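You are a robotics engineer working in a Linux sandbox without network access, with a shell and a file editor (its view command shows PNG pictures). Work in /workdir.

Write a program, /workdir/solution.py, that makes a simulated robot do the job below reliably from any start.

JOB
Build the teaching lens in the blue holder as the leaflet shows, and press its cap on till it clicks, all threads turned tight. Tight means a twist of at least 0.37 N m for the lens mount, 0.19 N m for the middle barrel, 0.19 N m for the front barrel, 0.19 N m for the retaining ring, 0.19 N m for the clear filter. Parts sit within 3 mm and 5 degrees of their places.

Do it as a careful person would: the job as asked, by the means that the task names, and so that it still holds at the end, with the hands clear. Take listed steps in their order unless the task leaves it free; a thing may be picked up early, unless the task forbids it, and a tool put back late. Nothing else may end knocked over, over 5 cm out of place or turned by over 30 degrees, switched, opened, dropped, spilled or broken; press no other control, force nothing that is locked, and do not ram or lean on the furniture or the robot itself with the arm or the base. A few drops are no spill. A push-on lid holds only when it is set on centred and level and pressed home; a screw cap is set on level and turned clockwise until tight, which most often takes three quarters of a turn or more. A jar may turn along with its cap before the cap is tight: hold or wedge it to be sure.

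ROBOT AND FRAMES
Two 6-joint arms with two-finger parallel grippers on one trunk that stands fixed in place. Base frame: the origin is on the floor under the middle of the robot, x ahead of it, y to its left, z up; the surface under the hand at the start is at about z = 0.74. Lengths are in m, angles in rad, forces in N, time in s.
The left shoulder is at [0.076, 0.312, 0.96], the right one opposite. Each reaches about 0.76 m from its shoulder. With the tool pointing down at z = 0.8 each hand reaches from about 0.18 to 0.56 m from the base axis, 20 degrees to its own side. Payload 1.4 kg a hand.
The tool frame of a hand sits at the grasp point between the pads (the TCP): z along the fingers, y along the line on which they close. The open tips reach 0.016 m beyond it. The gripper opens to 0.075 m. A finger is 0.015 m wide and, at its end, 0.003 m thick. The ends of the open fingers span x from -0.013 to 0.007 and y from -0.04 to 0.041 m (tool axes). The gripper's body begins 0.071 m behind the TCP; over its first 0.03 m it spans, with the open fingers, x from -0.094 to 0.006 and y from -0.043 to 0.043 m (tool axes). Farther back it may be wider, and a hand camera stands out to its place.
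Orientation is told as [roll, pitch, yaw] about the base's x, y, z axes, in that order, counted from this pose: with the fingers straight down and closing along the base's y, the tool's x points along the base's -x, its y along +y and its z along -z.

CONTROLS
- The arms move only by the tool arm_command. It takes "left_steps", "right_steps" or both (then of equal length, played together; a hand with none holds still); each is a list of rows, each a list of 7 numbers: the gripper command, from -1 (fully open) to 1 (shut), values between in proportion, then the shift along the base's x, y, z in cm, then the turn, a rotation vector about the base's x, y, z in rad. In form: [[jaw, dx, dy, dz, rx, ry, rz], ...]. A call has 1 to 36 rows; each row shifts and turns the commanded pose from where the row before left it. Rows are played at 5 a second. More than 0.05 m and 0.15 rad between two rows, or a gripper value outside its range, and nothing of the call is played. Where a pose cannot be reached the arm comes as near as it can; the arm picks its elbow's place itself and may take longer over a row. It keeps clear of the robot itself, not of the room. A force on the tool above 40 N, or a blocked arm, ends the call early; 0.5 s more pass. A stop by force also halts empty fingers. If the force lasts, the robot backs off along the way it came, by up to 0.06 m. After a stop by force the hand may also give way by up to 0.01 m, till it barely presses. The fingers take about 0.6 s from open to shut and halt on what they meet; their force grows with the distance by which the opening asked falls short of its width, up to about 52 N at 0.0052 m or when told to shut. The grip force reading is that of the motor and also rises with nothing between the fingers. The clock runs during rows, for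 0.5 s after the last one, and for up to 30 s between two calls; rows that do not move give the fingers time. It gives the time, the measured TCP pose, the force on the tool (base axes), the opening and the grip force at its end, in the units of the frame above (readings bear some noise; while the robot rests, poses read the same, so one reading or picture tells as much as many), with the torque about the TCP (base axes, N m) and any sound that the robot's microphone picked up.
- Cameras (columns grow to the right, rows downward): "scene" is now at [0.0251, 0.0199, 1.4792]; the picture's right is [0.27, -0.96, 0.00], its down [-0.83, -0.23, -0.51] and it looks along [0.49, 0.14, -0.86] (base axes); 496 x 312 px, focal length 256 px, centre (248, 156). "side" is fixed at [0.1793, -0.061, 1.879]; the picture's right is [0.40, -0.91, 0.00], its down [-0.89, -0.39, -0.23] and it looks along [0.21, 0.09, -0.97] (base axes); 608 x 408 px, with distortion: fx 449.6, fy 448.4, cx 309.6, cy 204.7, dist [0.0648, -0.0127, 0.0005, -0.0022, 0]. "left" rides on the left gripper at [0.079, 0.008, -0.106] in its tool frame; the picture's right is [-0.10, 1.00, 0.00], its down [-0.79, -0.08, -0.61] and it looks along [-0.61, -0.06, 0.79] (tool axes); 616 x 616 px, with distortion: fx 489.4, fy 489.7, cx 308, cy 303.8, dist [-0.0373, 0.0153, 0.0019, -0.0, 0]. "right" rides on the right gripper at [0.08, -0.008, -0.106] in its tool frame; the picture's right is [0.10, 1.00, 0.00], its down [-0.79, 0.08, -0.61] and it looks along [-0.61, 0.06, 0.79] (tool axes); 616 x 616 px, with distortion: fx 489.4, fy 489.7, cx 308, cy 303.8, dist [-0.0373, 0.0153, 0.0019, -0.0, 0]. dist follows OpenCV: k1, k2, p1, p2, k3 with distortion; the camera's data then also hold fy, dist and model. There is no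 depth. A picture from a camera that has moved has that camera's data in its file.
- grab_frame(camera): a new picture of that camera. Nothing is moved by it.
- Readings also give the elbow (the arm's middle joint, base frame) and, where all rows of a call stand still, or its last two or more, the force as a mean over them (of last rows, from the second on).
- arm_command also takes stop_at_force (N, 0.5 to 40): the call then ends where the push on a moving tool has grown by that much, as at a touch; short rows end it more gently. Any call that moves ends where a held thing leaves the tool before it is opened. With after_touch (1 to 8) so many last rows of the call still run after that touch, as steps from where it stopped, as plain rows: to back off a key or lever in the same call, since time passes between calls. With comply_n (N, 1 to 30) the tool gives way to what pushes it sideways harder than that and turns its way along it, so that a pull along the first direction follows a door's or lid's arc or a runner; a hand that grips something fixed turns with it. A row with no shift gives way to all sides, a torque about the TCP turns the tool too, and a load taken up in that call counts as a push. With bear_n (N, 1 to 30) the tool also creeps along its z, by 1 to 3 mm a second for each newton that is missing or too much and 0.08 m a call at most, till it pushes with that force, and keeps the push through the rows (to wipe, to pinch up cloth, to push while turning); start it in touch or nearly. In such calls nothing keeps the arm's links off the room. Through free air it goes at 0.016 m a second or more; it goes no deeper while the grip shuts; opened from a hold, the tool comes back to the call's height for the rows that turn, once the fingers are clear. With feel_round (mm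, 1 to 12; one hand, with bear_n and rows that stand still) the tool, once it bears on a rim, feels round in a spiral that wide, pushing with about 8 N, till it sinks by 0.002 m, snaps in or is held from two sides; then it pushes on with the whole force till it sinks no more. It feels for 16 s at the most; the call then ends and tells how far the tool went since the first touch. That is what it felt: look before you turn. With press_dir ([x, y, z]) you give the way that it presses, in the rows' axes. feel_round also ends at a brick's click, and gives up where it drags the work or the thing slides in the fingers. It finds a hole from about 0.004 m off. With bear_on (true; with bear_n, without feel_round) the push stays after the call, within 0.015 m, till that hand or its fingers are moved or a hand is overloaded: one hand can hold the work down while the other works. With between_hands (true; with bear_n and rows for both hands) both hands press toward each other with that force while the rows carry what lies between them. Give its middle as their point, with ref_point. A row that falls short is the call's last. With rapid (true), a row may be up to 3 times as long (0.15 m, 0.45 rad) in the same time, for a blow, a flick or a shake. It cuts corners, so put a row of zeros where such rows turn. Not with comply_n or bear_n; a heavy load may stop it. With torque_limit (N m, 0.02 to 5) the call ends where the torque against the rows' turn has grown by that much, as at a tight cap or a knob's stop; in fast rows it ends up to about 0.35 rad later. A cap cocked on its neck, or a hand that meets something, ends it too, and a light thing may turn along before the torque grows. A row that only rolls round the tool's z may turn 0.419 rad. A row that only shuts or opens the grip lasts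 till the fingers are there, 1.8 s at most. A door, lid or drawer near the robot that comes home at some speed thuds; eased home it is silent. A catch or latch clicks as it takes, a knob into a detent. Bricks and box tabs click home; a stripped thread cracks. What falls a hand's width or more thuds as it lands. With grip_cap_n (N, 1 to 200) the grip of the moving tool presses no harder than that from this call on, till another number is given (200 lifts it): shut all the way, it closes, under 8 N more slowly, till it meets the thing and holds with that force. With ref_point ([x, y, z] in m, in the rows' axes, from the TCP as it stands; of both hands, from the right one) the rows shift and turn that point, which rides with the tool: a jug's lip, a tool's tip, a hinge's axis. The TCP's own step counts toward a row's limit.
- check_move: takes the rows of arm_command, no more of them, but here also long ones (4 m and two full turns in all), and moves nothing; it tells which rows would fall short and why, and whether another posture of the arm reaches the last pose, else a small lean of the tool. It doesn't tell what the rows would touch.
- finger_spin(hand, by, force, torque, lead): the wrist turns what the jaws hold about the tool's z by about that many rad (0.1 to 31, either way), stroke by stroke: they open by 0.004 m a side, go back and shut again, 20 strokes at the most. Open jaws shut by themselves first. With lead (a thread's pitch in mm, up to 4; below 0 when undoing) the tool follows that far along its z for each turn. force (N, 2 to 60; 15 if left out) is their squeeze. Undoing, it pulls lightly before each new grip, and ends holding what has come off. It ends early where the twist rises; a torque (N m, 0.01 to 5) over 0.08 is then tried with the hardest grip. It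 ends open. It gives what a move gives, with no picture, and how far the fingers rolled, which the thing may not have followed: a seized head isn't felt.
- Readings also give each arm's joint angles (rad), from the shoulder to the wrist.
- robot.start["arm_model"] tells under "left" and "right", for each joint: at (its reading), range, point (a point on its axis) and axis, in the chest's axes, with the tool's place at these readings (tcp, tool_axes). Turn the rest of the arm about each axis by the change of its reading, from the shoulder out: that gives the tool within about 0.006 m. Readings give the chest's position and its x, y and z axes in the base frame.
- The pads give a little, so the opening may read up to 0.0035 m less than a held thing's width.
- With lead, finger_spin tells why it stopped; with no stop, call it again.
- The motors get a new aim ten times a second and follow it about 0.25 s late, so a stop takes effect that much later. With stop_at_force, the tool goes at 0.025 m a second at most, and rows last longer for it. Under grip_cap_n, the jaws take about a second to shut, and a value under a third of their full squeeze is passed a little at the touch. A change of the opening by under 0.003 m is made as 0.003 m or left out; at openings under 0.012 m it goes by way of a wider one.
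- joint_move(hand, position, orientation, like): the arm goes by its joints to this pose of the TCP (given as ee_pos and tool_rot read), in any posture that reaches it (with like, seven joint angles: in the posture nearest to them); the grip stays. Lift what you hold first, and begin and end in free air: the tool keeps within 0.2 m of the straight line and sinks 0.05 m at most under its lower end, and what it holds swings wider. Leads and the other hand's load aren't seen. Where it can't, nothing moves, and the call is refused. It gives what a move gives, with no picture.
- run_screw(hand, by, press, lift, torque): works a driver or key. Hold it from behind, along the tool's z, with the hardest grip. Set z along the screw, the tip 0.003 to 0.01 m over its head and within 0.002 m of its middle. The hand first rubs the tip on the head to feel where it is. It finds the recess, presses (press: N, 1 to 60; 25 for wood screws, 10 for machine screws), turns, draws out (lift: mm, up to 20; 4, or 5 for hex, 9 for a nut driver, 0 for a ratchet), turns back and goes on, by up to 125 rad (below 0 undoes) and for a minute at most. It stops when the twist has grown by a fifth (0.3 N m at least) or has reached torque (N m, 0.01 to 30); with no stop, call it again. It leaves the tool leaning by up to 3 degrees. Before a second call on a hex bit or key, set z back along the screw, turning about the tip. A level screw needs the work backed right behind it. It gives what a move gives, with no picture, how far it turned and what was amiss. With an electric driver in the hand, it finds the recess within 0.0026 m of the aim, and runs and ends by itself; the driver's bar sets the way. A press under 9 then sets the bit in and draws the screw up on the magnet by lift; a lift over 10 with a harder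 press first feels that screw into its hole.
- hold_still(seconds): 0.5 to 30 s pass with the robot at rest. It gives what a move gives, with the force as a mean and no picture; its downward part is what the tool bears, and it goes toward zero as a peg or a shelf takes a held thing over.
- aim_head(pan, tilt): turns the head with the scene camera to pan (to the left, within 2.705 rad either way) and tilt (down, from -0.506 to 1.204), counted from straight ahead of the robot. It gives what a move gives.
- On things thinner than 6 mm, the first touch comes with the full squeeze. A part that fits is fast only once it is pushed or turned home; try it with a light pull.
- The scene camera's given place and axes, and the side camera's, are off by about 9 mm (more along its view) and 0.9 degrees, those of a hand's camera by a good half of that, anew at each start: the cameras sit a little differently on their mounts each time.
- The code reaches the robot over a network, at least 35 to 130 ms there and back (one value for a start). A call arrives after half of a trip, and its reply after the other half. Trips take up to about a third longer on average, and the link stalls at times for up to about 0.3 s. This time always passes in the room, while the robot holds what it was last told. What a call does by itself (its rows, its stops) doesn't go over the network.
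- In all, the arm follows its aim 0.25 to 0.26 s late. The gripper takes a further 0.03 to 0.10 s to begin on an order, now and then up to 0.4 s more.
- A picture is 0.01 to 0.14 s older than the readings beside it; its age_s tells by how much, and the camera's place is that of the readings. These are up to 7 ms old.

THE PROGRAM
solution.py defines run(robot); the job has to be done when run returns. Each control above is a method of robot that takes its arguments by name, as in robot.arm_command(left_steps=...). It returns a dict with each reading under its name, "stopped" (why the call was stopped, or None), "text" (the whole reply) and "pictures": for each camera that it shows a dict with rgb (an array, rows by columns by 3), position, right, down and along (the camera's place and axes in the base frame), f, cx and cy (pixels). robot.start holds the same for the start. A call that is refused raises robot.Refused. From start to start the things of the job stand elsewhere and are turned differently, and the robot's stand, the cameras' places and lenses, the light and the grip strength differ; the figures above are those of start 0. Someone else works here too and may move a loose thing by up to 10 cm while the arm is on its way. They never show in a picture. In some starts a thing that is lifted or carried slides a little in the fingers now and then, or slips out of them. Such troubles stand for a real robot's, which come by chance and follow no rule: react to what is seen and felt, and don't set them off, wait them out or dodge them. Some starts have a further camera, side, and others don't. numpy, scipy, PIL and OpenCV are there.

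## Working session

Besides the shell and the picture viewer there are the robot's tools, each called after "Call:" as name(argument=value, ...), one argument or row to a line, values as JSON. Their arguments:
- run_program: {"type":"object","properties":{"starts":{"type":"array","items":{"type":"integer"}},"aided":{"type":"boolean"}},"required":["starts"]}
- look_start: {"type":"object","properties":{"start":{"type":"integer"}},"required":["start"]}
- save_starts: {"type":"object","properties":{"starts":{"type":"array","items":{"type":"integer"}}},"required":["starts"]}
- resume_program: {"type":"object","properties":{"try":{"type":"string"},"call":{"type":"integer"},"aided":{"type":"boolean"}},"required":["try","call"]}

Start 0 reads:
clock: 0.0
left_ee_pos: [0.2492, 0.4721, 1.0168]
left_tool_rot: [0.012, 0.002, 0.0]
left_force: [0.4, -0.1, 0.5]
left_ft_torque: [0.02, -0.02, 0.0]
left_opening: 0.075
left_finger_force: 0.0
left_joint angles: [-0.63, 0.07, 0.0, 1.607, 1.459, 1.581, -0.63]
left_elbow: [0.091, 0.3228, 1.223]
right_ee_pos: [0.3202, -0.0894, 0.9614]
right_tool_rot: [0.0, 0.007, 0.002]
right_force: [0.1, -0.5, 0.4]
right_ft_torque: [0.01, 0.0, 0.03]
right_opening: 0.075
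right_finger_force: 0.0
right_joint angles: [0.604, 0.386, 0.0, 1.438, 1.323, 1.566, 0.602]
right_elbow: [0.1579, -0.232, 1.2051]
chest position: [-0.0001, 0.0, 0.96]
chest axes: [[1.0, 0.0, 0.0], [0.0, 1.0, 0.0], [0.0, 0.0, 1.0]]
head pan, tilt: [0.274, 1.037]
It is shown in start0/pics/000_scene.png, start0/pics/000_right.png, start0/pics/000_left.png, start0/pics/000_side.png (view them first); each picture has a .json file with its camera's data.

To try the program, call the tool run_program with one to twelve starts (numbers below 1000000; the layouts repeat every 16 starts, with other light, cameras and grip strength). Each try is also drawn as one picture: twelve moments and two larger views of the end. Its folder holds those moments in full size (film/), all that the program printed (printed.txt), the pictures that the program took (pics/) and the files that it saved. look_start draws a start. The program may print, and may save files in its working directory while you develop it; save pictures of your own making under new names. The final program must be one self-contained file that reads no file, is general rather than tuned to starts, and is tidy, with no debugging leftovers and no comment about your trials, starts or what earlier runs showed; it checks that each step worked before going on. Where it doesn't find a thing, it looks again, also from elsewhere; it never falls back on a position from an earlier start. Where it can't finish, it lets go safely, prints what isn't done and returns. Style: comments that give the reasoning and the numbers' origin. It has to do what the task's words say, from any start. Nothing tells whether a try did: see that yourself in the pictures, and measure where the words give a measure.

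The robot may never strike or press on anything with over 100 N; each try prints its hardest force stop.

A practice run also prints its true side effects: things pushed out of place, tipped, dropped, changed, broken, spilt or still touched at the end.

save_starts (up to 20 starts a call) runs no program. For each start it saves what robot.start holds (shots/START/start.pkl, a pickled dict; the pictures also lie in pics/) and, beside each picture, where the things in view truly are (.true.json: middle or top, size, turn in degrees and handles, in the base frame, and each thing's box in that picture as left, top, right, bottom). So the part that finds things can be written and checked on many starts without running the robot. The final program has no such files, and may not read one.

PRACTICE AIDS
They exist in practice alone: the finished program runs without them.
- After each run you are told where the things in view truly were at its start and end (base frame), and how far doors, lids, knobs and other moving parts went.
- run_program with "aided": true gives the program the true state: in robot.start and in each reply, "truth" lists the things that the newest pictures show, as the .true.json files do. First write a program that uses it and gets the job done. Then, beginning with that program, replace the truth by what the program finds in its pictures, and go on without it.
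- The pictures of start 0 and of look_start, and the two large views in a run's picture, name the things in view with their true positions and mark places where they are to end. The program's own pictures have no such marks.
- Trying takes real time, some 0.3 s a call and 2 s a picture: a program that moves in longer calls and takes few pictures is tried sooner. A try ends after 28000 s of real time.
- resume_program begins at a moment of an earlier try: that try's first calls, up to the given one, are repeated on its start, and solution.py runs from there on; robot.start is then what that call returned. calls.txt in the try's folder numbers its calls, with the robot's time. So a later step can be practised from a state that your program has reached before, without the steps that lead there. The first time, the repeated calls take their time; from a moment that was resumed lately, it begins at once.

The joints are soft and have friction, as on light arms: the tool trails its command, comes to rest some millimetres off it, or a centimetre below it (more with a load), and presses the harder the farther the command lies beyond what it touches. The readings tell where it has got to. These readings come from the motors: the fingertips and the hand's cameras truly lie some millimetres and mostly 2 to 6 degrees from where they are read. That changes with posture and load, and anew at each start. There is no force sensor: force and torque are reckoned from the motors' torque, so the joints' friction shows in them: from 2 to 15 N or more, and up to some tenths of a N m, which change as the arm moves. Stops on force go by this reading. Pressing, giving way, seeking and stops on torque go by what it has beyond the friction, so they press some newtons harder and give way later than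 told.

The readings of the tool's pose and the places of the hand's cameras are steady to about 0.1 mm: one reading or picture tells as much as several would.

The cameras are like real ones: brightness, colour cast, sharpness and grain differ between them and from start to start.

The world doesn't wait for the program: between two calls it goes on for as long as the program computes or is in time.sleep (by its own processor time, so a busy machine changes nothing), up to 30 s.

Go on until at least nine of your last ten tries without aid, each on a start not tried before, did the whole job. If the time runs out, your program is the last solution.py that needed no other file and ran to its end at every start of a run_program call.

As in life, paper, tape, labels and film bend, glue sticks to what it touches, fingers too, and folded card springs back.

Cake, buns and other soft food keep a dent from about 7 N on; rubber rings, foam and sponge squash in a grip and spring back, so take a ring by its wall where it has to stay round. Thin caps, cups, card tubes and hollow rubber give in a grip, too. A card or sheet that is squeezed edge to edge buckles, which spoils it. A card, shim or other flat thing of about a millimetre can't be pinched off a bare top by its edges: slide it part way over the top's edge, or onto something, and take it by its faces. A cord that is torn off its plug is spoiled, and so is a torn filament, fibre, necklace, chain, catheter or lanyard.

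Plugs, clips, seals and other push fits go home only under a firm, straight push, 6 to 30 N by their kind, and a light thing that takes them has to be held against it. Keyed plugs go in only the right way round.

```bash
cd /workdir; ls -laR . | head -50; cat start0/pics/*.json; nproc; free -g; python3 -V; pip list 2>/dev/null
```

```text
.:
total 16
drwxr-xr-x  4 agent agent 4096 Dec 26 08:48 .
drwxr-xr-x 22 root  root  4096 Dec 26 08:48 ..
drwxr-xr-x  2 agent agent 4096 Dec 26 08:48 pics
drwxr-xr-x  3 agent agent 4096 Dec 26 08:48 start0

./pics:
total 8
drwxr-xr-x 2 agent agent 4096 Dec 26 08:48 .
drwxr-xr-x 4 agent agent 4096 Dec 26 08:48 ..

./start0:
total 12
drwxr-xr-x 3 agent agent 4096 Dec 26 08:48 .
drwxr-xr-x 4 agent agent 4096 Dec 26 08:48 ..
drwxr-xr-x 2 agent agent 4096 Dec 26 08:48 pics

./start0/pics:
total 1424
drwxr-xr-x 2 agent agent   4096 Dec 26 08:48 .
drwxr-xr-x 3 agent agent   4096 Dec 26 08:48 ..
-rw-r--r-- 1 agent agent    274 Jan  1  1970 000_left.json
-rw-r--r-- 1 agent agent 356186 Jan  1  1970 000_left.png
-rw-r--r-- 1 agent agent    274 Jan  1  1970 000_right.json
-rw-r--r-- 1 agent agent 488074 Jan  1  1970 000_right.png
-rw-r--r-- 1 agent agent    196 Jan  1  1970 000_scene.json
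-rw-r--r-- 1 agent agent 230139 Jan  1  1970 000_scene.png
-rw-r--r-- 1 agent agent    275 Jan  1  1970 000_side.json
-rw-r--r-- 1 agent agent 351063 Jan  1  1970 000_side.png
{"position": [0.1698, 0.4797, 1.1244], "right": [0.0975, 0.9951, 0.0131], "down": [0.7879, -0.0852, 0.6098], "along": [0.608, -0.0491, -0.7924], "f": 489.4, "cx": 308.0, "cy": 303.8, "fy": 489.7, "dist": [-0.0373, 0.0153, 0.0019, -0.0, 0], "model": "radial", "age_s": 0.033}{"position": [0.2411, -0.0976, 1.0683], "right": [-0.0991, 0.9951, 0.0026], "down": [0.7911, 0.0772, 0.6067], "along": [0.6035, 0.0621, -0.795], "f": 489.4, "cx": 308.0, "cy": 303.8, "fy": 489.7, "dist": [-0.0373, 0.0153, 0.0019, -0.0, 0], "model": "radial", "age_s": 0.026}{"position": [0.0251, 0.0199, 1.4792], "right": [0.2701, -0.9628, 0.0], "down": [-0.829, -0.2326, -0.5086], "along": [0.4897, 0.1374, -0.861], "f": 256.3, "cx": 248.0, "cy": 156.0, "age_s": 0.025}{"position": [0.1793, -0.061, 1.879], "right": [0.4037, -0.9149, 0.0], "down": [-0.8914, -0.3933, -0.2251], "along": [0.206, 0.0909, -0.9743], "f": 449.6, "cx": 309.6, "cy": 204.7, "fy": 448.4, "dist": [0.0648, -0.0127, 0.0005, -0.0022, 0], "model": "radial", "age_s": 0.031}2
               total        used        free      shared  buff/cache   available
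Mem:               3           0           3           0           0           3
Swap:              0           0           0
Python 3.13.15
```

View /workdir/start0/pics/000_scene.png

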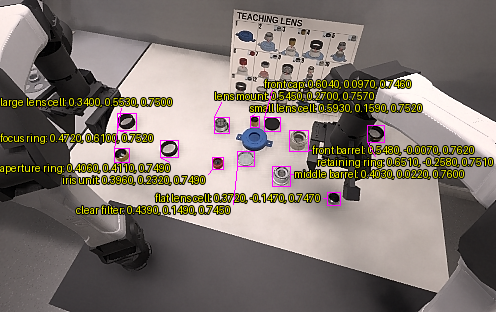

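View /workdir/start0/pics/000_right.png

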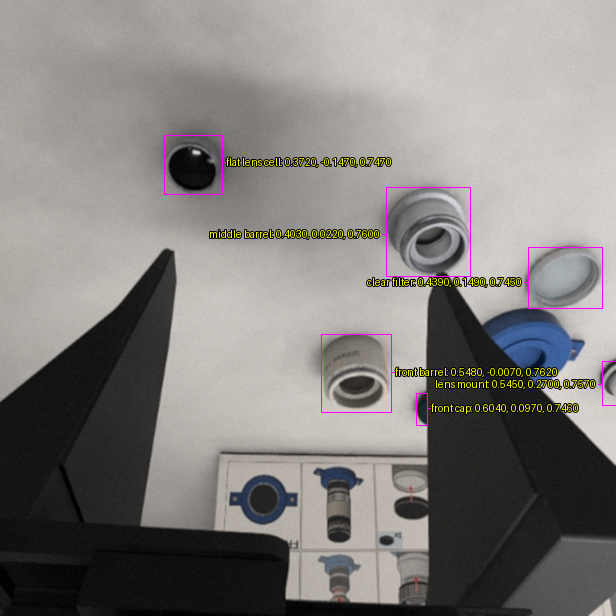

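View /workdir/start0/pics/000_left.png

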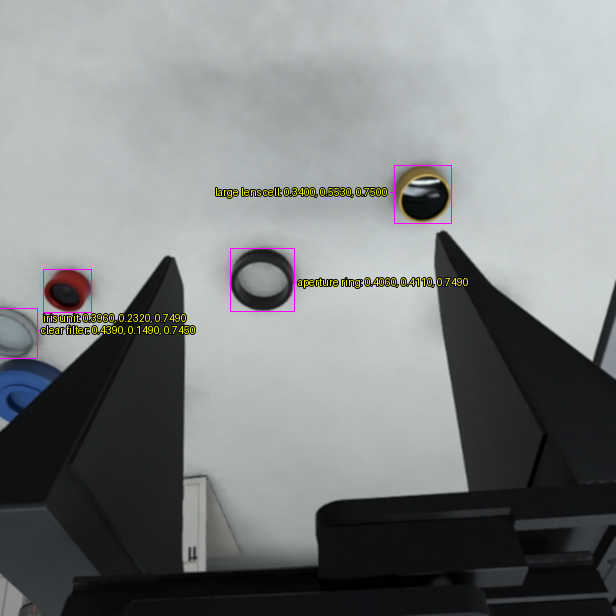

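View /workdir/start0/pics/000_side.png

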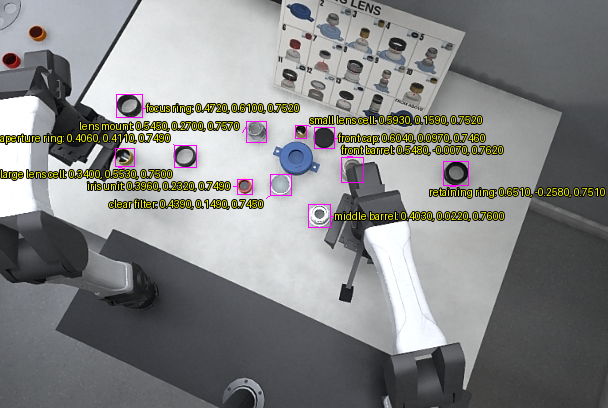

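Call:
save_starts(
  starts=[0,1,2,3,4,5,6,7,8,9,10,11,12,13,14,15],
)

```text
shots/0: start.pkl, pics/000_scene.true.json, pics/000_right.true.json, pics/000_left.true.json, pics/000_side.true.json
shots/1: start.pkl, pics/000_scene.true.json, pics/000_right.true.json, pics/000_left.true.json, pics/000_side.true.json
shots/2: start.pkl, pics/000_scene.true.json, pics/000_right.true.json, pics/000_left.true.json, pics/000_side.true.json
shots/3: start.pkl, pics/000_scene.true.json, pics/000_right.true.json, pics/000_left.true.json, pics/000_side.true.json
shots/4: start.pkl, pics/000_scene.true.json, pics/000_right.true.json, pics/000_left.true.json, pics/000_side.true.json
shots/5: start.pkl, pics/000_scene.true.json, pics/000_right.true.json, pics/000_left.true.json, pics/000_side.true.json
shots/6: start.pkl, pics/000_scene.true.json, pics/000_right.true.json, pics/000_left.true.json, pics/000_side.true.json
shots/7: start.pkl, pics/000_scene.true.json, pics/000_right.true.json, pics/000_left.true.json, pics/000_side.true.json
shots/8: start.pkl, pics/000_scene.true.json, pics/000_right.true.json, pics/000_left.true.json, pics/000_side.true.json
shots/9: start.pkl, pics/000_scene.true.json, pics/000_right.true.json, pics/000_left.true.json, pics/000_side.true.json
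shots/10: start.pkl, pics/000_scene.true.json, pics/000_right.true.json, pics/000_left.true.json, pics/000_side.true.json
shots/11: start.pkl, pics/000_scene.true.json, pics/000_right.true.json, pics/000_left.true.json, pics/000_side.true.json
shots/12: start.pkl, pics/000_scene.true.json, pics/000_right.true.json, pics/000_left.true.json, pics/000_side.true.json
shots/13: start.pkl, pics/000_scene.true.json, pics/000_right.true.json, pics/000_left.true.json, pics/000_side.true.json
shots/14: start.pkl, pics/000_scene.true.json, pics/000_right.true.json, pics/000_left.true.json, pics/000_side.true.json
shots/15: start.pkl, pics/000_scene.true.json, pics/000_right.true.json, pics/000_left.true.json, pics/000_side.true.json
```

```bash
cd /workdir; ls -R shots | head -40; cat shots/0/pics/*scene*.true.json; python3 -c "
import pickle
d=pickle.load(open('shots/0/start.pkl','rb'))
for k,v in d.items():
    if k!='pictures': print(k,':',v)
for k,v in d['pictures'].items(): print(k,{a:(b if a!='rgb' else b.shape) for a,b in v.items()})
"
```

```text
shots:
0
1
10
11
12
13
14
15
2
3
4
5
6
7
8
9

shots/0:
pics
start.pkl

shots/0/pics:
000_left.json
000_left.png
000_left.true.json
000_right.json
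000_right.png
000_right.true.json
000_scene.json
000_scene.png
000_scene.true.json
000_side.json
000_side.png
000_side.true.json

shots/1:
pics
start.pkl

{"time_s": 0.0, "things": [{"name": "small lens cell", "centre": [0.593, 0.159, 0.752], "size": [0.03, 0.03, 0.024], "yaw": -177.0, "tilt": 0, "foot_top_z": [0.74, 0.764], "box": [250, 116, 259, 127]}, {"name": "aperture ring", "centre": [0.406, 0.411, 0.749], "size": [0.057, 0.057, 0.018], "yaw": 56.0, "tilt": 0, "foot_top_z": [0.74, 0.757], "box": [160, 140, 178, 157]}, {"name": "iris unit", "centre": [0.396, 0.232, 0.749], "size": [0.036, 0.036, 0.018], "yaw": 161.0, "tilt": 0, "foot_top_z": [0.74, 0.758], "box": [212, 157, 223, 169]}, {"name": "flat lens cell", "centre": [0.372, -0.147, 0.747], "size": [0.036, 0.036, 0.015], "yaw": 145.0, "tilt": 0, "foot_top_z": [0.74, 0.755], "box": [327, 192, 340, 205]}, {"name": "focus ring", "centre": [0.472, 0.61, 0.752], "size": [0.058, 0.058, 0.024], "yaw": 13.0, "tilt": 0, "foot_top_z": [0.74, 0.764], "box": [117, 113, 136, 130]}, {"name": "large lens cell", "centre": [0.34, 0.553, 0.75], "size": [0.042, 0.042, 0.02], "yaw": -80.0, "tilt": 0, "foot_top_z": [0.74, 0.76], "box": [114, 148, 129, 162]}, {"name": "lens mount", "centre": [0.545, 0.27, 0.757], "size": [0.054, 0.054, 0.034], "yaw": -127.0, "tilt": 0, "foot_top_z": [0.74, 0.774], "box": [214, 117, 229, 133]}, {"name": "middle barrel", "centre": [0.403, 0.022, 0.76], "size": [0.057, 0.057, 0.04], "yaw": -147.0, "tilt": 0, "foot_top_z": [0.74, 0.78], "box": [272, 166, 290, 186]}, {"name": "front barrel", "centre": [0.548, -0.007, 0.762], "size": [0.058, 0.058, 0.044], "yaw": -44.0, "tilt": 0, "foot_top_z": [0.74, 0.784], "box": [289, 130, 308, 151]}, {"name": "retaining ring", "centre": [0.651, -0.258, 0.751], "size":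 [0.058, 0.058, 0.022], "yaw": 144.0, "tilt": 0, "foot_top_z": [0.74, 0.762], "box": [367, 125, 384, 142]}, {"name": "clear filter", "centre": [0.439, 0.149, 0.745], "size": [0.056, 0.056, 0.01], "yaw": -97.0, "tilt": 0, "foot_top_z": [0.74, 0.75], "box": [237, 151, 254, 166]}, {"name": "front cap", "centre": [0.604, 0.097, 0.746], "size": [0.057, 0.057, 0.012], "yaw": -175.0, "tilt": 0, "foot_top_z": [0.74, 0.752], "box": [264, 117, 280, 131]}]}stopped : None
text : clock: 0.0
left_ee_pos: [0.2492, 0.4721, 1.0168]
left_tool_rot: [0.012, 0.002, 0.0]
left_force: [0.4, -0.1, 0.5]
left_ft_torque: [0.02, -0.02, 0.0]
left_opening: 0.075
left_finger_force: 0.0
left_joint angles: [-0.63, 0.07, 0.0, 1.607, 1.459, 1.581, -0.63]
left_elbow: [0.091, 0.3228, 1.223]
right_ee_pos: [0.3202, -0.0894, 0.9614]
right_tool_rot: [0.0, 0.007, 0.002]
right_force: [0.1, -0.5, 0.4]
right_ft_torque: [0.01, 0.0, 0.03]
right_opening: 0.075
right_finger_force: 0.0
right_joint angles: [0.604, 0.386, 0.0, 1.438, 1.323, 1.566, 0.602]
right_elbow: [0.1579, -0.232, 1.2051]
chest position: [-0.0001, 0.0, 0.96]
chest axes: [[1.0, 0.0, 0.0], [0.0, 1.0, 0.0], [0.0, 0.0, 1.0]]
head pan, tilt: [0.274, 1.037]
clock : 0.0
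left_ee_pos : [0.2492, 0.4721, 1.0168]
left_tool_rot : [0.012, 0.002, 0.0]
left_force : [0.4, -0.1, 0.5]
left_ft_torque : [0.02, -0.02, 0.0]
left_opening : 0.075
left_finger_force : 0.0
left_joint angles : [-0.63, 0.07, 0.0, 1.607, 1.459, 1.581, -0.63]
left_elbow : [0.091, 0.3228, 1.223]
right_ee_pos : [0.3202, -0.0894, 0.9614]
right_tool_rot : [0.0, 0.007, 0.002]
right_force : [0.1, -0.5, 0.4]
right_ft_torque : [0.01, 0.0, 0.03]
right_opening : 0.075
right_finger_force : 0.0
right_joint angles : [0.604, 0.386, 0.0, 1.438, 1.323, 1.566, 0.602]
right_elbow : [0.1579, -0.232, 1.2051]
chest position : [-0.0001, 0.0, 0.96]
chest axes : [[1.0, 0.0, 0.0], [0.0, 1.0, 0.0], [0.0, 0.0, 1.0]]
head pan, tilt : [0.274, 1.037]
arm_model : {'left': {'at': [-0.62989, 0.07069, 0.0, 1.60675, 1.4584, 1.58144, -0.63024], 'range': [[-2.58309, 3.01942], [-1.53589, 2.05949], [0.0, 0.0], [0.03491, 3.05433], [-1.53589, 1.53589], [0.03491, 3.10669], [-2.05949, 2.05949]], 'point': [[0.06, 0.3, -0.0409], [0.0762, 0.3118, 0.0], [0.0762, 0.3118, 0.0], [0.0912, 0.3227, 0.2633], [0.2932, 0.47, 0.297], [0.3255, 0.4935, 0.2232], [0.2935, 0.4707, 0.1877]], 'axis': [[0.0, 0.0, -1.0], [-0.5891, 0.8081, 0.0], [0.0, 0.0, 0.0], [-0.5891, 0.8081, 0.0], [-0.5891, 0.8081, 0.0], [0.808, 0.5891, 0.0059], [0.0015, -0.0121, 0.9999]], 'slides': [False, False, False, False, False, False, False], 'tcp': [0.2493, 0.4723, 0.0567], 'tool_axes': [[-1.0, 0.0002, 0.0015], [0.0002, 0.9999, 0.0121], [-0.0015, 0.0121, -0.9999]]}, 'right': {'at': [0.60371, 0.38519, 0.0, 1.43867, 1.32313, 1.56643, 0.60214], 'range': [[-2.58309, 3.01942], [-1.53589, 2.05949], [0.0, 0.0], [0.03491, 3.05433], [-1.53589, 1.53589], [0.03491, 3.10669], [-2.05949, 2.05949]], 'point': [[0.06, -0.3, -0.0409], [0.0765, -0.2886, 0.0], [0.0765, -0.2886, 0.0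], [0.1581, -0.2323, 0.2447], [0.3658, -0.0891, 0.2414], [0.398, -0.0669, 0.1672], [0.3652, -0.0894, 0.1321]], 'axis': [[0.0, 0.0, 1.0], [-0.5677, 0.8232, 0.0], [0.0, 0.0, 0.0], [-0.5677, 0.8232, 0.0], [-0.5677, 0.8232, 0.0], [-0.8232, -0.5677, 0.0053], [-0.0068, 0.0006, -1.0]], 'slides': [False, False, False, False, False, False, False], 'tcp': [0.3203, -0.0893, 0.0014], 'tool_axes': [[-1.0, -0.0016, 0.0068], [-0.0015, 1.0, 0.0006], [-0.0068, 0.0006, -1.0]]}}
scene {'position': array([0.0251, 0.0199, 1.4792]), 'right': array([ 0.2701, -0.9628,  0.    ]), 'down': array([-0.829 , -0.2326, -0.5086]), 'along': array([ 0.4897,  0.1374, -0.861 ]), 'f': 256.3, 'cx': 248.0, 'cy': 156.0, 'age_s': 0.025, 'rgb': (312, 496, 3)}
right {'position': array([ 0.2411, -0.0976,  1.0683]), 'right': array([-0.0991,  0.9951,  0.0026]), 'down': array([0.7911, 0.0772, 0.6067]), 'along': array([ 0.6035,  0.0621, -0.795 ]), 'f': 489.4, 'cx': 308.0, 'cy': 303.8, 'fy': 489.7, 'dist': array([-0.0373,  0.0153,  0.0019, -0.    ,  0.    ]), 'model': 'radial', 'age_s': 0.026, 'rgb': (616, 616, 3)}
left {'position': array([0.1698, 0.4797, 1.1244]), 'right': array([0.0975, 0.9951, 0.0131]), 'down': array([ 0.7879, -0.0852,  0.6098]), 'along': array([ 0.608 , -0.0491, -0.7924]), 'f': 489.4, 'cx': 308.0, 'cy': 303.8, 'fy': 489.7, 'dist': array([-0.0373,  0.0153,  0.0019, -0.    ,  0.    ]), 'model': 'radial', 'age_s': 0.033, 'rgb': (616, 616, 3)}
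side {'position': array([ 0.1793, -0.061 ,  1.879 ]), 'right': array([ 0.4037, -0.9149,  0.    ]), 'down': array([-0.8914, -0.3933, -0.2251]), 'along': array([ 0.206 ,  0.0909, -0.9743]), 'f': 449.6, 'cx': 309.6, 'cy': 204.7, 'fy': 448.4, 'dist': array([ 0.0648, -0.0127,  0.0005, -0.0022,  0.    ]), 'model': 'radial', 'age_s': 0.031, 'rgb': (408, 608, 3)}
```

```bash
cd /workdir; mkdir -p v; python3 -c "
import pickle,cv2,numpy as np,os,json
ims=[]
for s in range(16):
    d=pickle.load(open(f'shots/{s}/start.pkl','rb'))
    print(s,list(d['pictures'].keys()),d['left_ee_pos'],d['right_ee_pos'],d['head pan, tilt'],d['chest position'], d['pictures']['scene']['position'], d['pictures']['scene']['f'],d['pictures']['left']['f'],d['pictures']['left']['rgb'].shape)
    ims.append(d['pictures']['scene']['rgb'][...,::-1])
ims=[cv2.resize(i,(496,312)) for i in ims]
cv2.imwrite('v/scenes.png',np.vstack([np.hstack(ims[i*4:i*4+4]) for i in range(4)]))
d=pickle.load(open(f'shots/0/start.pkl','rb'))
im=d['pictures']['side']['rgb'][...,::-1]
cv2.imwrite('v/a.png',cv2.resize(im[0:230,200:500],None,fx=5,fy=5,interpolation=cv2.INTER_CUBIC))
"; ls pics
```

```text
0 ['scene', 'right', 'left', 'side'] [0.2492, 0.4721, 1.0168] [0.3202, -0.0894, 0.9614] [0.274, 1.037] [-0.0001, 0.0, 0.96] [0.0251 0.0199 1.4792] 256.3 489.4 (616, 616, 3)
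1 ['scene', 'right', 'left', 'side'] [0.3378, 0.2703, 0.9617] [0.2667, -0.0579, 0.9911] [0.356, 1.031] [0.0002, -0.0001, 0.96] [0.0235 0.0258 1.4796] 185.0 489.4 (616, 616, 3)
2 ['scene', 'right', 'left', 'side'] [0.29, 0.1668, 0.9897] [0.259, -0.0879, 1.0236] [0.241, 1.051] [-0.0, -0.0001, 0.9599] [0.0246 0.0174 1.4782] 217.0 489.4 (616, 616, 3)
3 ['scene', 'right', 'left', 'side'] [0.2669, 0.4589, 0.9603] [0.3423, -0.197, 0.9619] [-0.3, 1.018] [-0.0001, -0.0, 0.96] [ 0.026  -0.0223  1.4807] 232.4 489.4 (616, 616, 3)
4 ['scene', 'right', 'left', 'side'] [0.3393, 0.2036, 0.9619] [0.2663, -0.0539, 0.9614] [0.089, 1.065] [0.0, 0.0, 0.9599] [0.0254 0.0064 1.4773] 210.8 489.4 (616, 616, 3)
5 ['scene', 'right', 'left', 'side'] [0.2668, 0.4594, 0.9615] [0.299, -0.1493, 0.9834] [0.347, 0.977] [0.0002, 0.0, 0.96] [0.0275 0.0266 1.4837] 257.8 489.4 (616, 616, 3)
6 ['scene', 'right', 'left', 'side'] [0.3068, 0.2478, 0.9869] [0.2942, -0.4076, 0.9608] [0.188, 0.979] [0.0001, 0.0002, 0.9601] [0.0307 0.0147 1.4837] 212.6 489.4 (616, 616, 3)
7 ['scene', 'right', 'left', 'side'] [0.2321, 0.4983, 0.9615] [0.3201, -0.0938, 0.9618] [0.305, 1.049] [-0.0, -0.0002, 0.9601] [0.0236 0.0219 1.4784] 215.2 489.4 (616, 616, 3)
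8 ['scene', 'right', 'left', 'side'] [0.2587, 0.4691, 1.0243] [0.3196, -0.0978, 0.9623] [-0.08, 1.061] [-0.0001, -0.0, 0.9599] [ 0.0257 -0.0058  1.4774] 225.0 489.4 (616, 616, 3)
9 ['scene', 'right', 'left', 'side'] [0.241, 0.4901, 0.9924] [0.3216, -0.0906, 0.9618] [0.253, 1.054] [-0.0001, 0.0001, 0.9599] [0.0243 0.0182 1.478 ] 230.9 489.4 (616, 616, 3)
10 ['scene', 'right', 'left', 'side'] [0.3105, 0.1197, 0.9622] [0.3137, -0.1131, 0.9619] [0.209, 1.066] [-0.0, -0.0001, 0.96] [0.024  0.0148 1.4772] 242.2 489.4 (616, 616, 3)
11 ['scene', 'right', 'left', 'side'] [0.3001, 0.1438, 1.0208] [0.3194, -0.0993, 0.9601] [0.412, 1.047] [-0.0, -0.0002, 0.96] [0.0265 0.032  1.4679] 224.1 489.4 (616, 616, 3)
12 ['scene', 'right', 'left', 'side'] [0.3233, 0.2234, 0.9615] [0.2592, -0.083, 1.0063] [0.286, 1.045] [-0.0001, -0.0, 0.96] [0.0242 0.0207 1.4787] 256.0 489.4 (616, 616, 3)
13 ['scene', 'right', 'left', 'side'] [0.2517, 0.4793, 0.961] [0.3102, -0.121, 0.9621] [0.152, 1.061] [0.0, -0.0, 0.9601] [0.0251 0.0109 1.4775] 189.3 489.4 (616, 616, 3)
14 ['scene', 'right', 'left', 'side'] [0.3018, 0.1414, 0.9624] [0.2778, -0.4404, 0.9589] [0.485, 1.201] [0.0002, -0.0001, 0.96] [0.0075 0.0283 1.4682] 198.2 489.4 (616, 616, 3)
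15 ['scene', 'right', 'left', 'side'] [0.2789, 0.4378, 1.0083] [0.3751, -0.23, 0.9614] [-0.089, 1.042] [0.0001, -0.0001, 0.96] [ 0.0271 -0.0066  1.4789] 202.9 489.4 (616, 616, 3)
```

View /workdir/v/scenes.png

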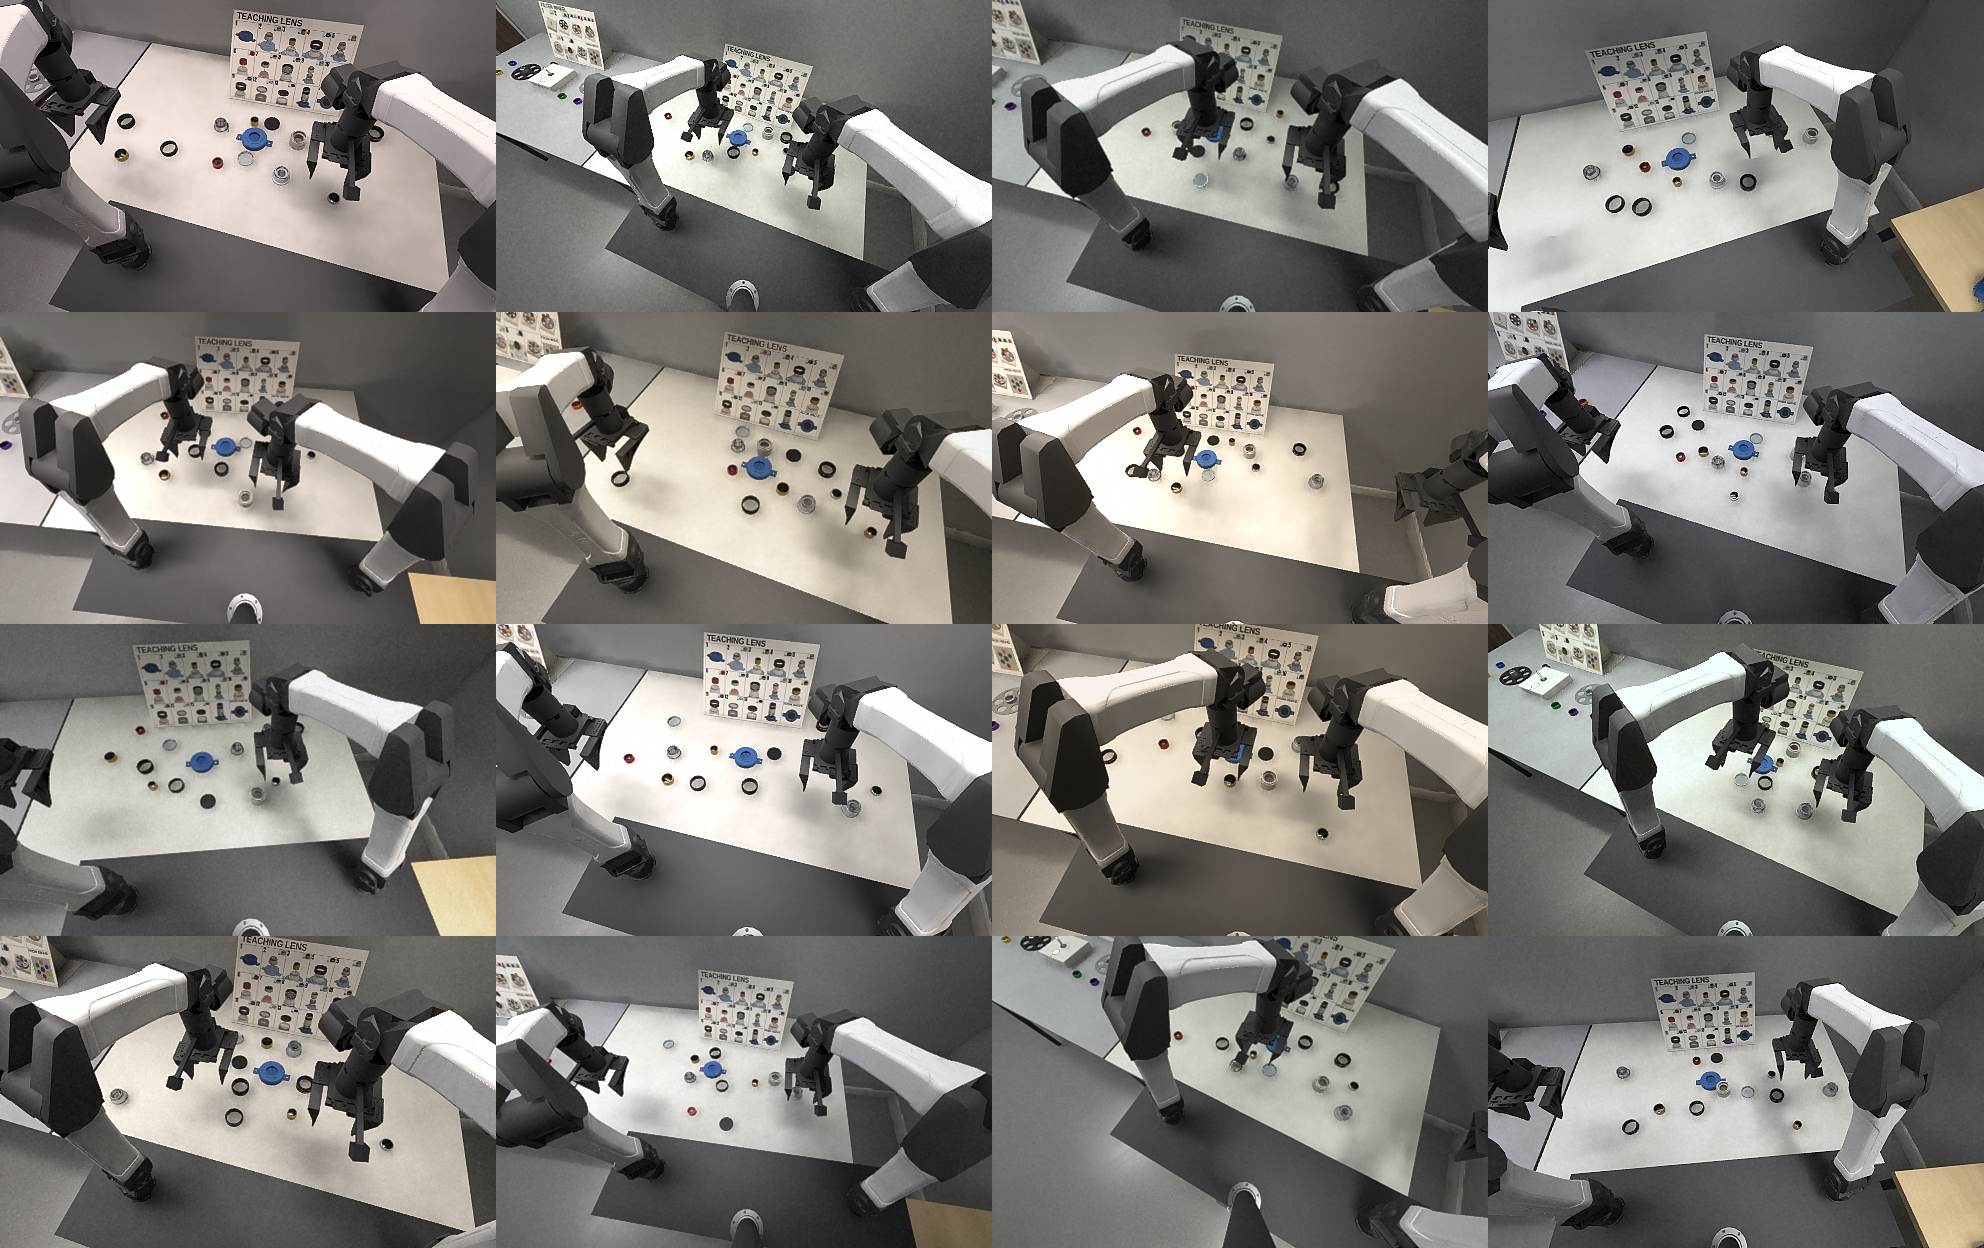

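View /workdir/v/a.png

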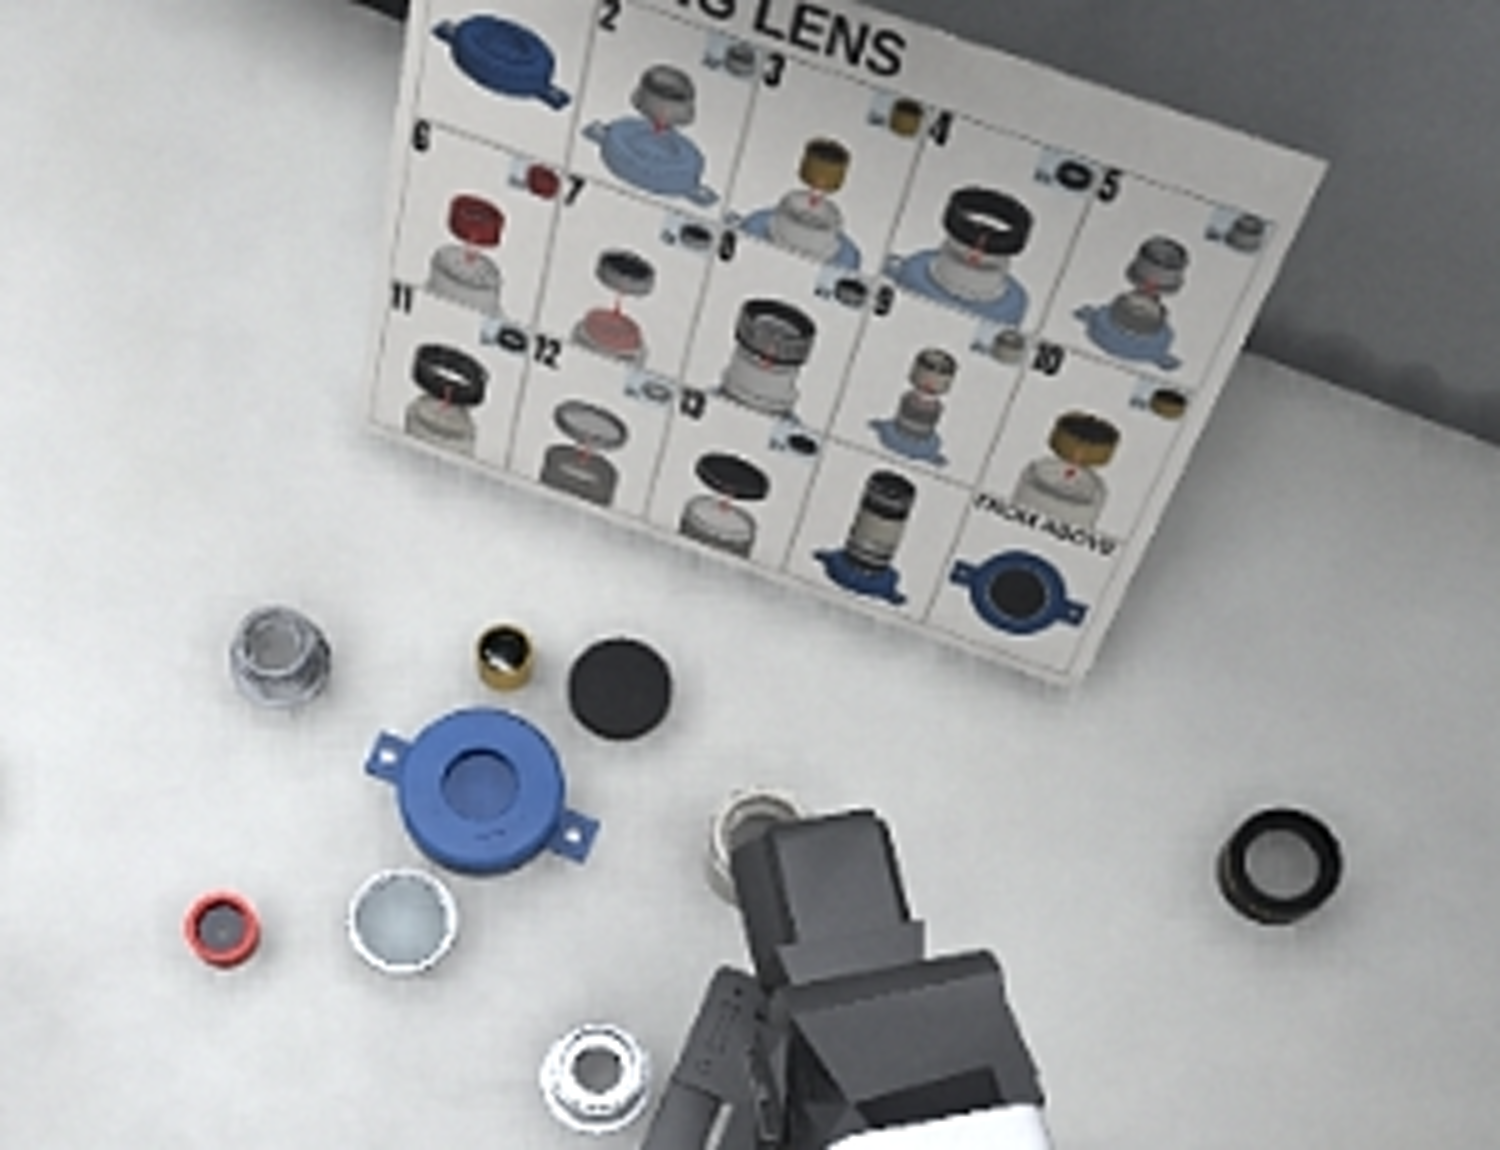

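```bash
cd /workdir; python3 -c "
import json,glob
for s in range(16):
    th={}
    for f in glob.glob(f'shots/{s}/pics/*.true.json'):
        for t in json.load(open(f))['things']: th[t['name']]=t
    print(s,len(th))
    print('  '+'; '.join(f\"{k[:9]} {v['centre'][0]:.2f},{v['centre'][1]:.2f}\" for k,v in sorted(th.items())))
    if s<3: print('  ',{k:(v['size'],v['tilt'],v['foot_top_z']) for k,v in sorted(th.items())})
    ex=set(a for v in th.values() for a in v)
print(ex)
"
```

```text
0 12
  aperture  0.41,0.41; clear fil 0.44,0.15; flat lens 0.37,-0.15; focus rin 0.47,0.61; front bar 0.55,-0.01; front cap 0.60,0.10; iris unit 0.40,0.23; large len 0.34,0.55; lens moun 0.55,0.27; middle ba 0.40,0.02; retaining 0.65,-0.26; small len 0.59,0.16
   {'aperture ring': ([0.057, 0.057, 0.018], 0, [0.74, 0.757]), 'clear filter': ([0.056, 0.056, 0.01], 0, [0.74, 0.75]), 'flat lens cell': ([0.036, 0.036, 0.015], 0, [0.74, 0.755]), 'focus ring': ([0.058, 0.058, 0.024], 0, [0.74, 0.764]), 'front barrel': ([0.058, 0.058, 0.044], 0, [0.74, 0.784]), 'front cap': ([0.057, 0.057, 0.012], 0, [0.74, 0.752]), 'iris unit': ([0.036, 0.036, 0.018], 0, [0.74, 0.758]), 'large lens cell': ([0.042, 0.042, 0.02], 0, [0.74, 0.76]), 'lens mount': ([0.054, 0.054, 0.034], 0, [0.74, 0.774]), 'middle barrel': ([0.057, 0.057, 0.04], 0, [0.74, 0.78]), 'retaining ring': ([0.058, 0.058, 0.022], 0, [0.74, 0.762]), 'small lens cell': ([0.03, 0.03, 0.024], 0, [0.74, 0.764])}
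1 13
  aperture  0.58,0.37; clear fil 0.60,0.22; flat lens 0.53,0.00; focus rin 0.43,0.23; front bar 0.59,0.11; front cap 0.44,-0.03; iris unit 0.52,0.64; large len 0.35,0.41; leaflet 0.77,0.22; lens moun 0.37,0.33; middle ba 0.51,-0.19; retaining 0.60,0.02; small len 0.47,0.14
   {'aperture ring': ([0.057, 0.057, 0.018], 0, [0.74, 0.757]), 'clear filter': ([0.056, 0.056, 0.01], 0, [0.74, 0.75]), 'flat lens cell': ([0.036, 0.036, 0.015], 0, [0.74, 0.755]), 'focus ring': ([0.058, 0.058, 0.024], 0, [0.74, 0.764]), 'front barrel': ([0.058, 0.058, 0.044], 0, [0.74, 0.784]), 'front cap': ([0.057, 0.057, 0.012], 0, [0.74, 0.752]), 'iris unit': ([0.036, 0.036, 0.018], 0, [0.74, 0.758]), 'large lens cell': ([0.042, 0.042, 0.02], 0, [0.74, 0.76]), 'leaflet': ([0.42, 0.193, 0.265], 0, [0.74, 1.005]), 'lens mount': ([0.054, 0.054, 0.034], 0, [0.74, 0.774]), 'middle barrel': ([0.057, 0.057, 0.04], 0, [0.74, 0.78]), 'retaining ring': ([0.058, 0.058, 0.022], 0, [0.74, 0.762]), 'small lens cell': ([0.03, 0.03, 0.024], 0, [0.74, 0.764])}
2 12
  aperture  0.63,0.60; clear fil 0.30,0.23; flat lens 0.54,0.01; focus rin 0.59,0.12; front bar 0.50,0.39; front cap 0.42,0.28; iris unit 0.45,0.52; large len 0.48,0.69; lens moun 0.44,0.12; middle ba 0.37,-0.09; retaining 0.39,-0.23; small len 0.68,-0.01
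   {'aperture ring': ([0.057, 0.057, 0.018], 0, [0.74, 0.757]), 'clear filter': ([0.056, 0.056, 0.01], 0, [0.74, 0.75]), 'flat lens cell': ([0.036, 0.036, 0.015], 0, [0.74, 0.755]), 'focus ring': ([0.058, 0.058, 0.024], 0, [0.74, 0.764]), 'front barrel': ([0.058, 0.058, 0.044], 0, [0.74, 0.784]), 'front cap': ([0.057, 0.057, 0.012], 0, [0.74, 0.752]), 'iris unit': ([0.036, 0.036, 0.018], 0, [0.74, 0.758]), 'large lens cell': ([0.042, 0.042, 0.02], 0, [0.74, 0.76]), 'lens mount': ([0.054, 0.054, 0.034], 0, [0.74, 0.774]), 'middle barrel': ([0.057, 0.057, 0.04], 0, [0.74, 0.78]), 'retaining ring': ([0.058, 0.058, 0.022], 0, [0.74, 0.762]), 'small lens cell': ([0.03, 0.03, 0.024], 0, [0.74, 0.764])}
3 12
  aperture  0.41,0.27; clear fil 0.61,-0.01; flat lens 0.54,-0.34; focus rin 0.37,0.18; front bar 0.47,-0.47; front cap 0.60,-0.22; iris unit 0.52,0.16; large len 0.61,0.21; lens moun 0.55,0.34; middle ba 0.39,-0.07; retaining 0.35,-0.17; small len 0.43,0.06
4 12
  aperture  0.55,0.36; clear fil 0.55,0.06; flat lens 0.51,-0.22; focus rin 0.49,0.26; front bar 0.29,0.03; front cap 0.59,0.24; iris unit 0.67,0.45; large len 0.36,0.36; lens moun 0.43,0.45; middle ba 0.49,-0.13; retaining 0.41,0.14; small len 0.60,-0.22
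5 12
  aperture  0.32,0.56; clear fil 0.66,0.25; flat lens 0.51,-0.13; focus rin 0.37,0.12; front bar 0.61,0.15; front cap 0.62,0.04; iris unit 0.48,0.22; large len 0.47,0.04; lens moun 0.58,0.24; middle ba 0.44,-0.04; retaining 0.59,-0.08; small len 0.41,-0.24
6 12
  aperture  0.41,0.52; clear fil 0.45,0.21; flat lens 0.52,0.03; focus rin 0.54,0.38; front bar 0.59,0.07; front cap 0.63,0.24; iris unit 0.61,0.60; large len 0.36,0.32; lens moun 0.40,0.42; middle ba 0.50,-0.22; retaining 0.65,-0.15; small len 0.63,0.15
7 12
  aperture  0.65,0.46; clear fil 0.59,0.11; flat lens 0.32,0.12; focus rin 0.51,0.48; front bar 0.56,-0.07; front cap 0.59,0.37; iris unit 0.41,0.37; large len 0.46,0.29; lens moun 0.43,0.22; middle ba 0.46,-0.11; retaining 0.62,-0.18; small len 0.42,0.11
8 12
  aperture  0.43,0.23; clear fil 0.62,0.27; flat lens 0.41,-0.13; focus rin 0.52,0.35; front bar 0.36,-0.06; front cap 0.35,0.12; iris unit 0.70,0.40; large len 0.57,0.50; lens moun 0.57,0.00; middle ba 0.65,-0.13; retaining 0.66,-0.26; small len 0.43,0.32
9 12
  aperture  0.37,0.28; clear fil 0.63,0.48; flat lens 0.49,-0.34; focus rin 0.40,0.10; front bar 0.57,-0.15; front cap 0.56,0.04; iris unit 0.41,0.57; large len 0.36,0.39; lens moun 0.47,0.41; middle ba 0.40,-0.25; retaining 0.75,-0.13; small len 0.52,0.27
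10 12
  aperture  0.40,0.57; clear fil 0.64,0.44; flat lens 0.29,-0.18; focus rin 0.57,0.27; front bar 0.43,0.00; front cap 0.54,0.03; iris unit 0.50,0.40; large len 0.40,0.13; lens moun 0.60,0.58; middle ba 0.60,-0.08; retaining 0.56,-0.21; small len 0.69,-0.22
11 12
  aperture  0.44,0.10; clear fil 0.42,0.19; flat lens 0.54,-0.21; focus rin 0.33,0.62; front bar 0.63,0.05; front cap 0.67,-0.16; iris unit 0.56,0.33; large len 0.59,0.23; lens moun 0.34,0.09; middle ba 0.39,-0.07; retaining 0.57,-0.08; small len 0.55,0.08
12 12
  aperture  0.33,0.16; clear fil 0.64,0.25; flat lens 0.36,-0.29; focus rin 0.44,0.18; front bar 0.56,-0.12; front cap 0.54,0.21; iris unit 0.55,0.36; large len 0.65,0.14; lens moun 0.30,0.55; middle ba 0.64,0.04; retaining 0.50,-0.03; small len 0.39,-0.01
13 12
  aperture  0.44,0.18; clear fil 0.65,0.50; flat lens 0.47,-0.27; focus rin 0.62,0.25; front bar 0.50,-0.05; front cap 0.27,0.13; iris unit 0.30,0.28; large len 0.57,0.34; lens moun 0.46,0.33; middle ba 0.45,-0.15; retaining 0.54,-0.17; small len 0.47,0.04
14 12
  aperture  0.41,0.34; clear fil 0.40,0.11; flat lens 0.48,-0.20; focus rin 0.58,0.04; front bar 0.42,-0.09; front cap 0.59,0.16; iris unit 0.36,0.53; large len 0.52,0.26; lens moun 0.35,0.24; middle ba 0.36,-0.19; retaining 0.57,-0.13; small len 0.42,0.20
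15 12
  aperture  0.34,0.34; clear fil 0.45,-0.11; flat lens 0.53,-0.23; focus rin 0.39,0.10; front bar 0.47,-0.01; front cap 0.65,0.01; iris unit 0.64,0.10; large len 0.40,0.24; lens moun 0.59,0.42; middle ba 0.43,-0.46; retaining 0.42,-0.23; small len 0.29,-0.28
{'centre', 'tilt', 'box', 'foot_top_z', 'size', 'yaw', 'name'}
```

Call:
look_start(
  start=3,
)

```text
clock: 0.0
left_ee_pos: [0.2669, 0.4589, 0.9603]
left_tool_rot: [0.012, 0.0, 0.002]
left_force: [0.0, 0.0, -0.4]
left_ft_torque: [0.01, 0.01, 0.0]
left_opening: 0.075
left_finger_force: 0.1
left_joint angles: [-0.559, 0.093, 0.0, 1.808, 1.236, 1.581, -0.557]
left_elbow: [0.098, 0.3229, 1.223]
right_ee_pos: [0.3423, -0.197, 0.9619]
right_tool_rot: [0.005, -0.002, -0.002]
right_force: [0.3, -1.0, 0.2]
right_ft_torque: [0.03, 0.03, -0.01]
right_opening: 0.075
right_finger_force: 0.0
right_joint angles: [0.304, 0.267, 0.0, 1.593, 1.278, 1.566, 0.304]
right_elbow: [0.1459, -0.2731, 1.2151]
chest position: [-0.0001, -0.0, 0.96]
chest axes: [[1.0, 0.0, 0.0], [0.0, 1.0, 0.0], [0.0, 0.0, 1.0]]
head pan, tilt: [-0.3, 1.018]
pictures: runs/002_start3/pics/000_scene.png, runs/002_start3/pics/000_right.png, runs/002_start3/pics/000_left.png, runs/002_start3/pics/000_side.png
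```

View /workdir/runs/002_start3/pics/000_side.png

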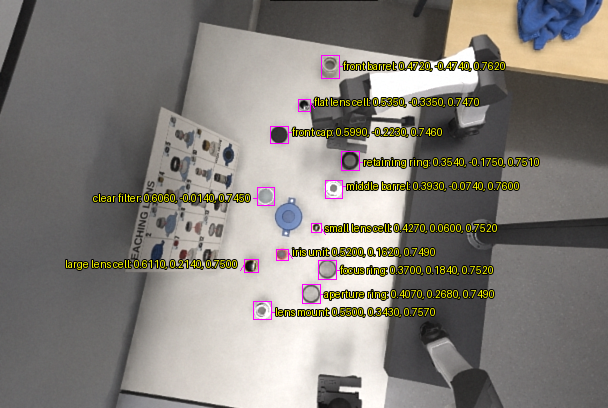

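```bash
cd /workdir; python3 -c "
import pickle,cv2,numpy as np,os,json
ims=[]
for s in range(6):
    d=pickle.load(open(f'shots/{s}/start.pkl','rb'))
    ims.append(d['pictures']['left']['rgb'][...,::-1]);ims.append(d['pictures']['right']['rgb'][...,::-1])
cv2.imwrite('v/a.png',np.vstack([np.hstack(ims[i*4:i*4+4]) for i in range(3)]))
"; ls runs runs/*
```

```text
runs:
002_start3

runs/002_start3:
pics
```

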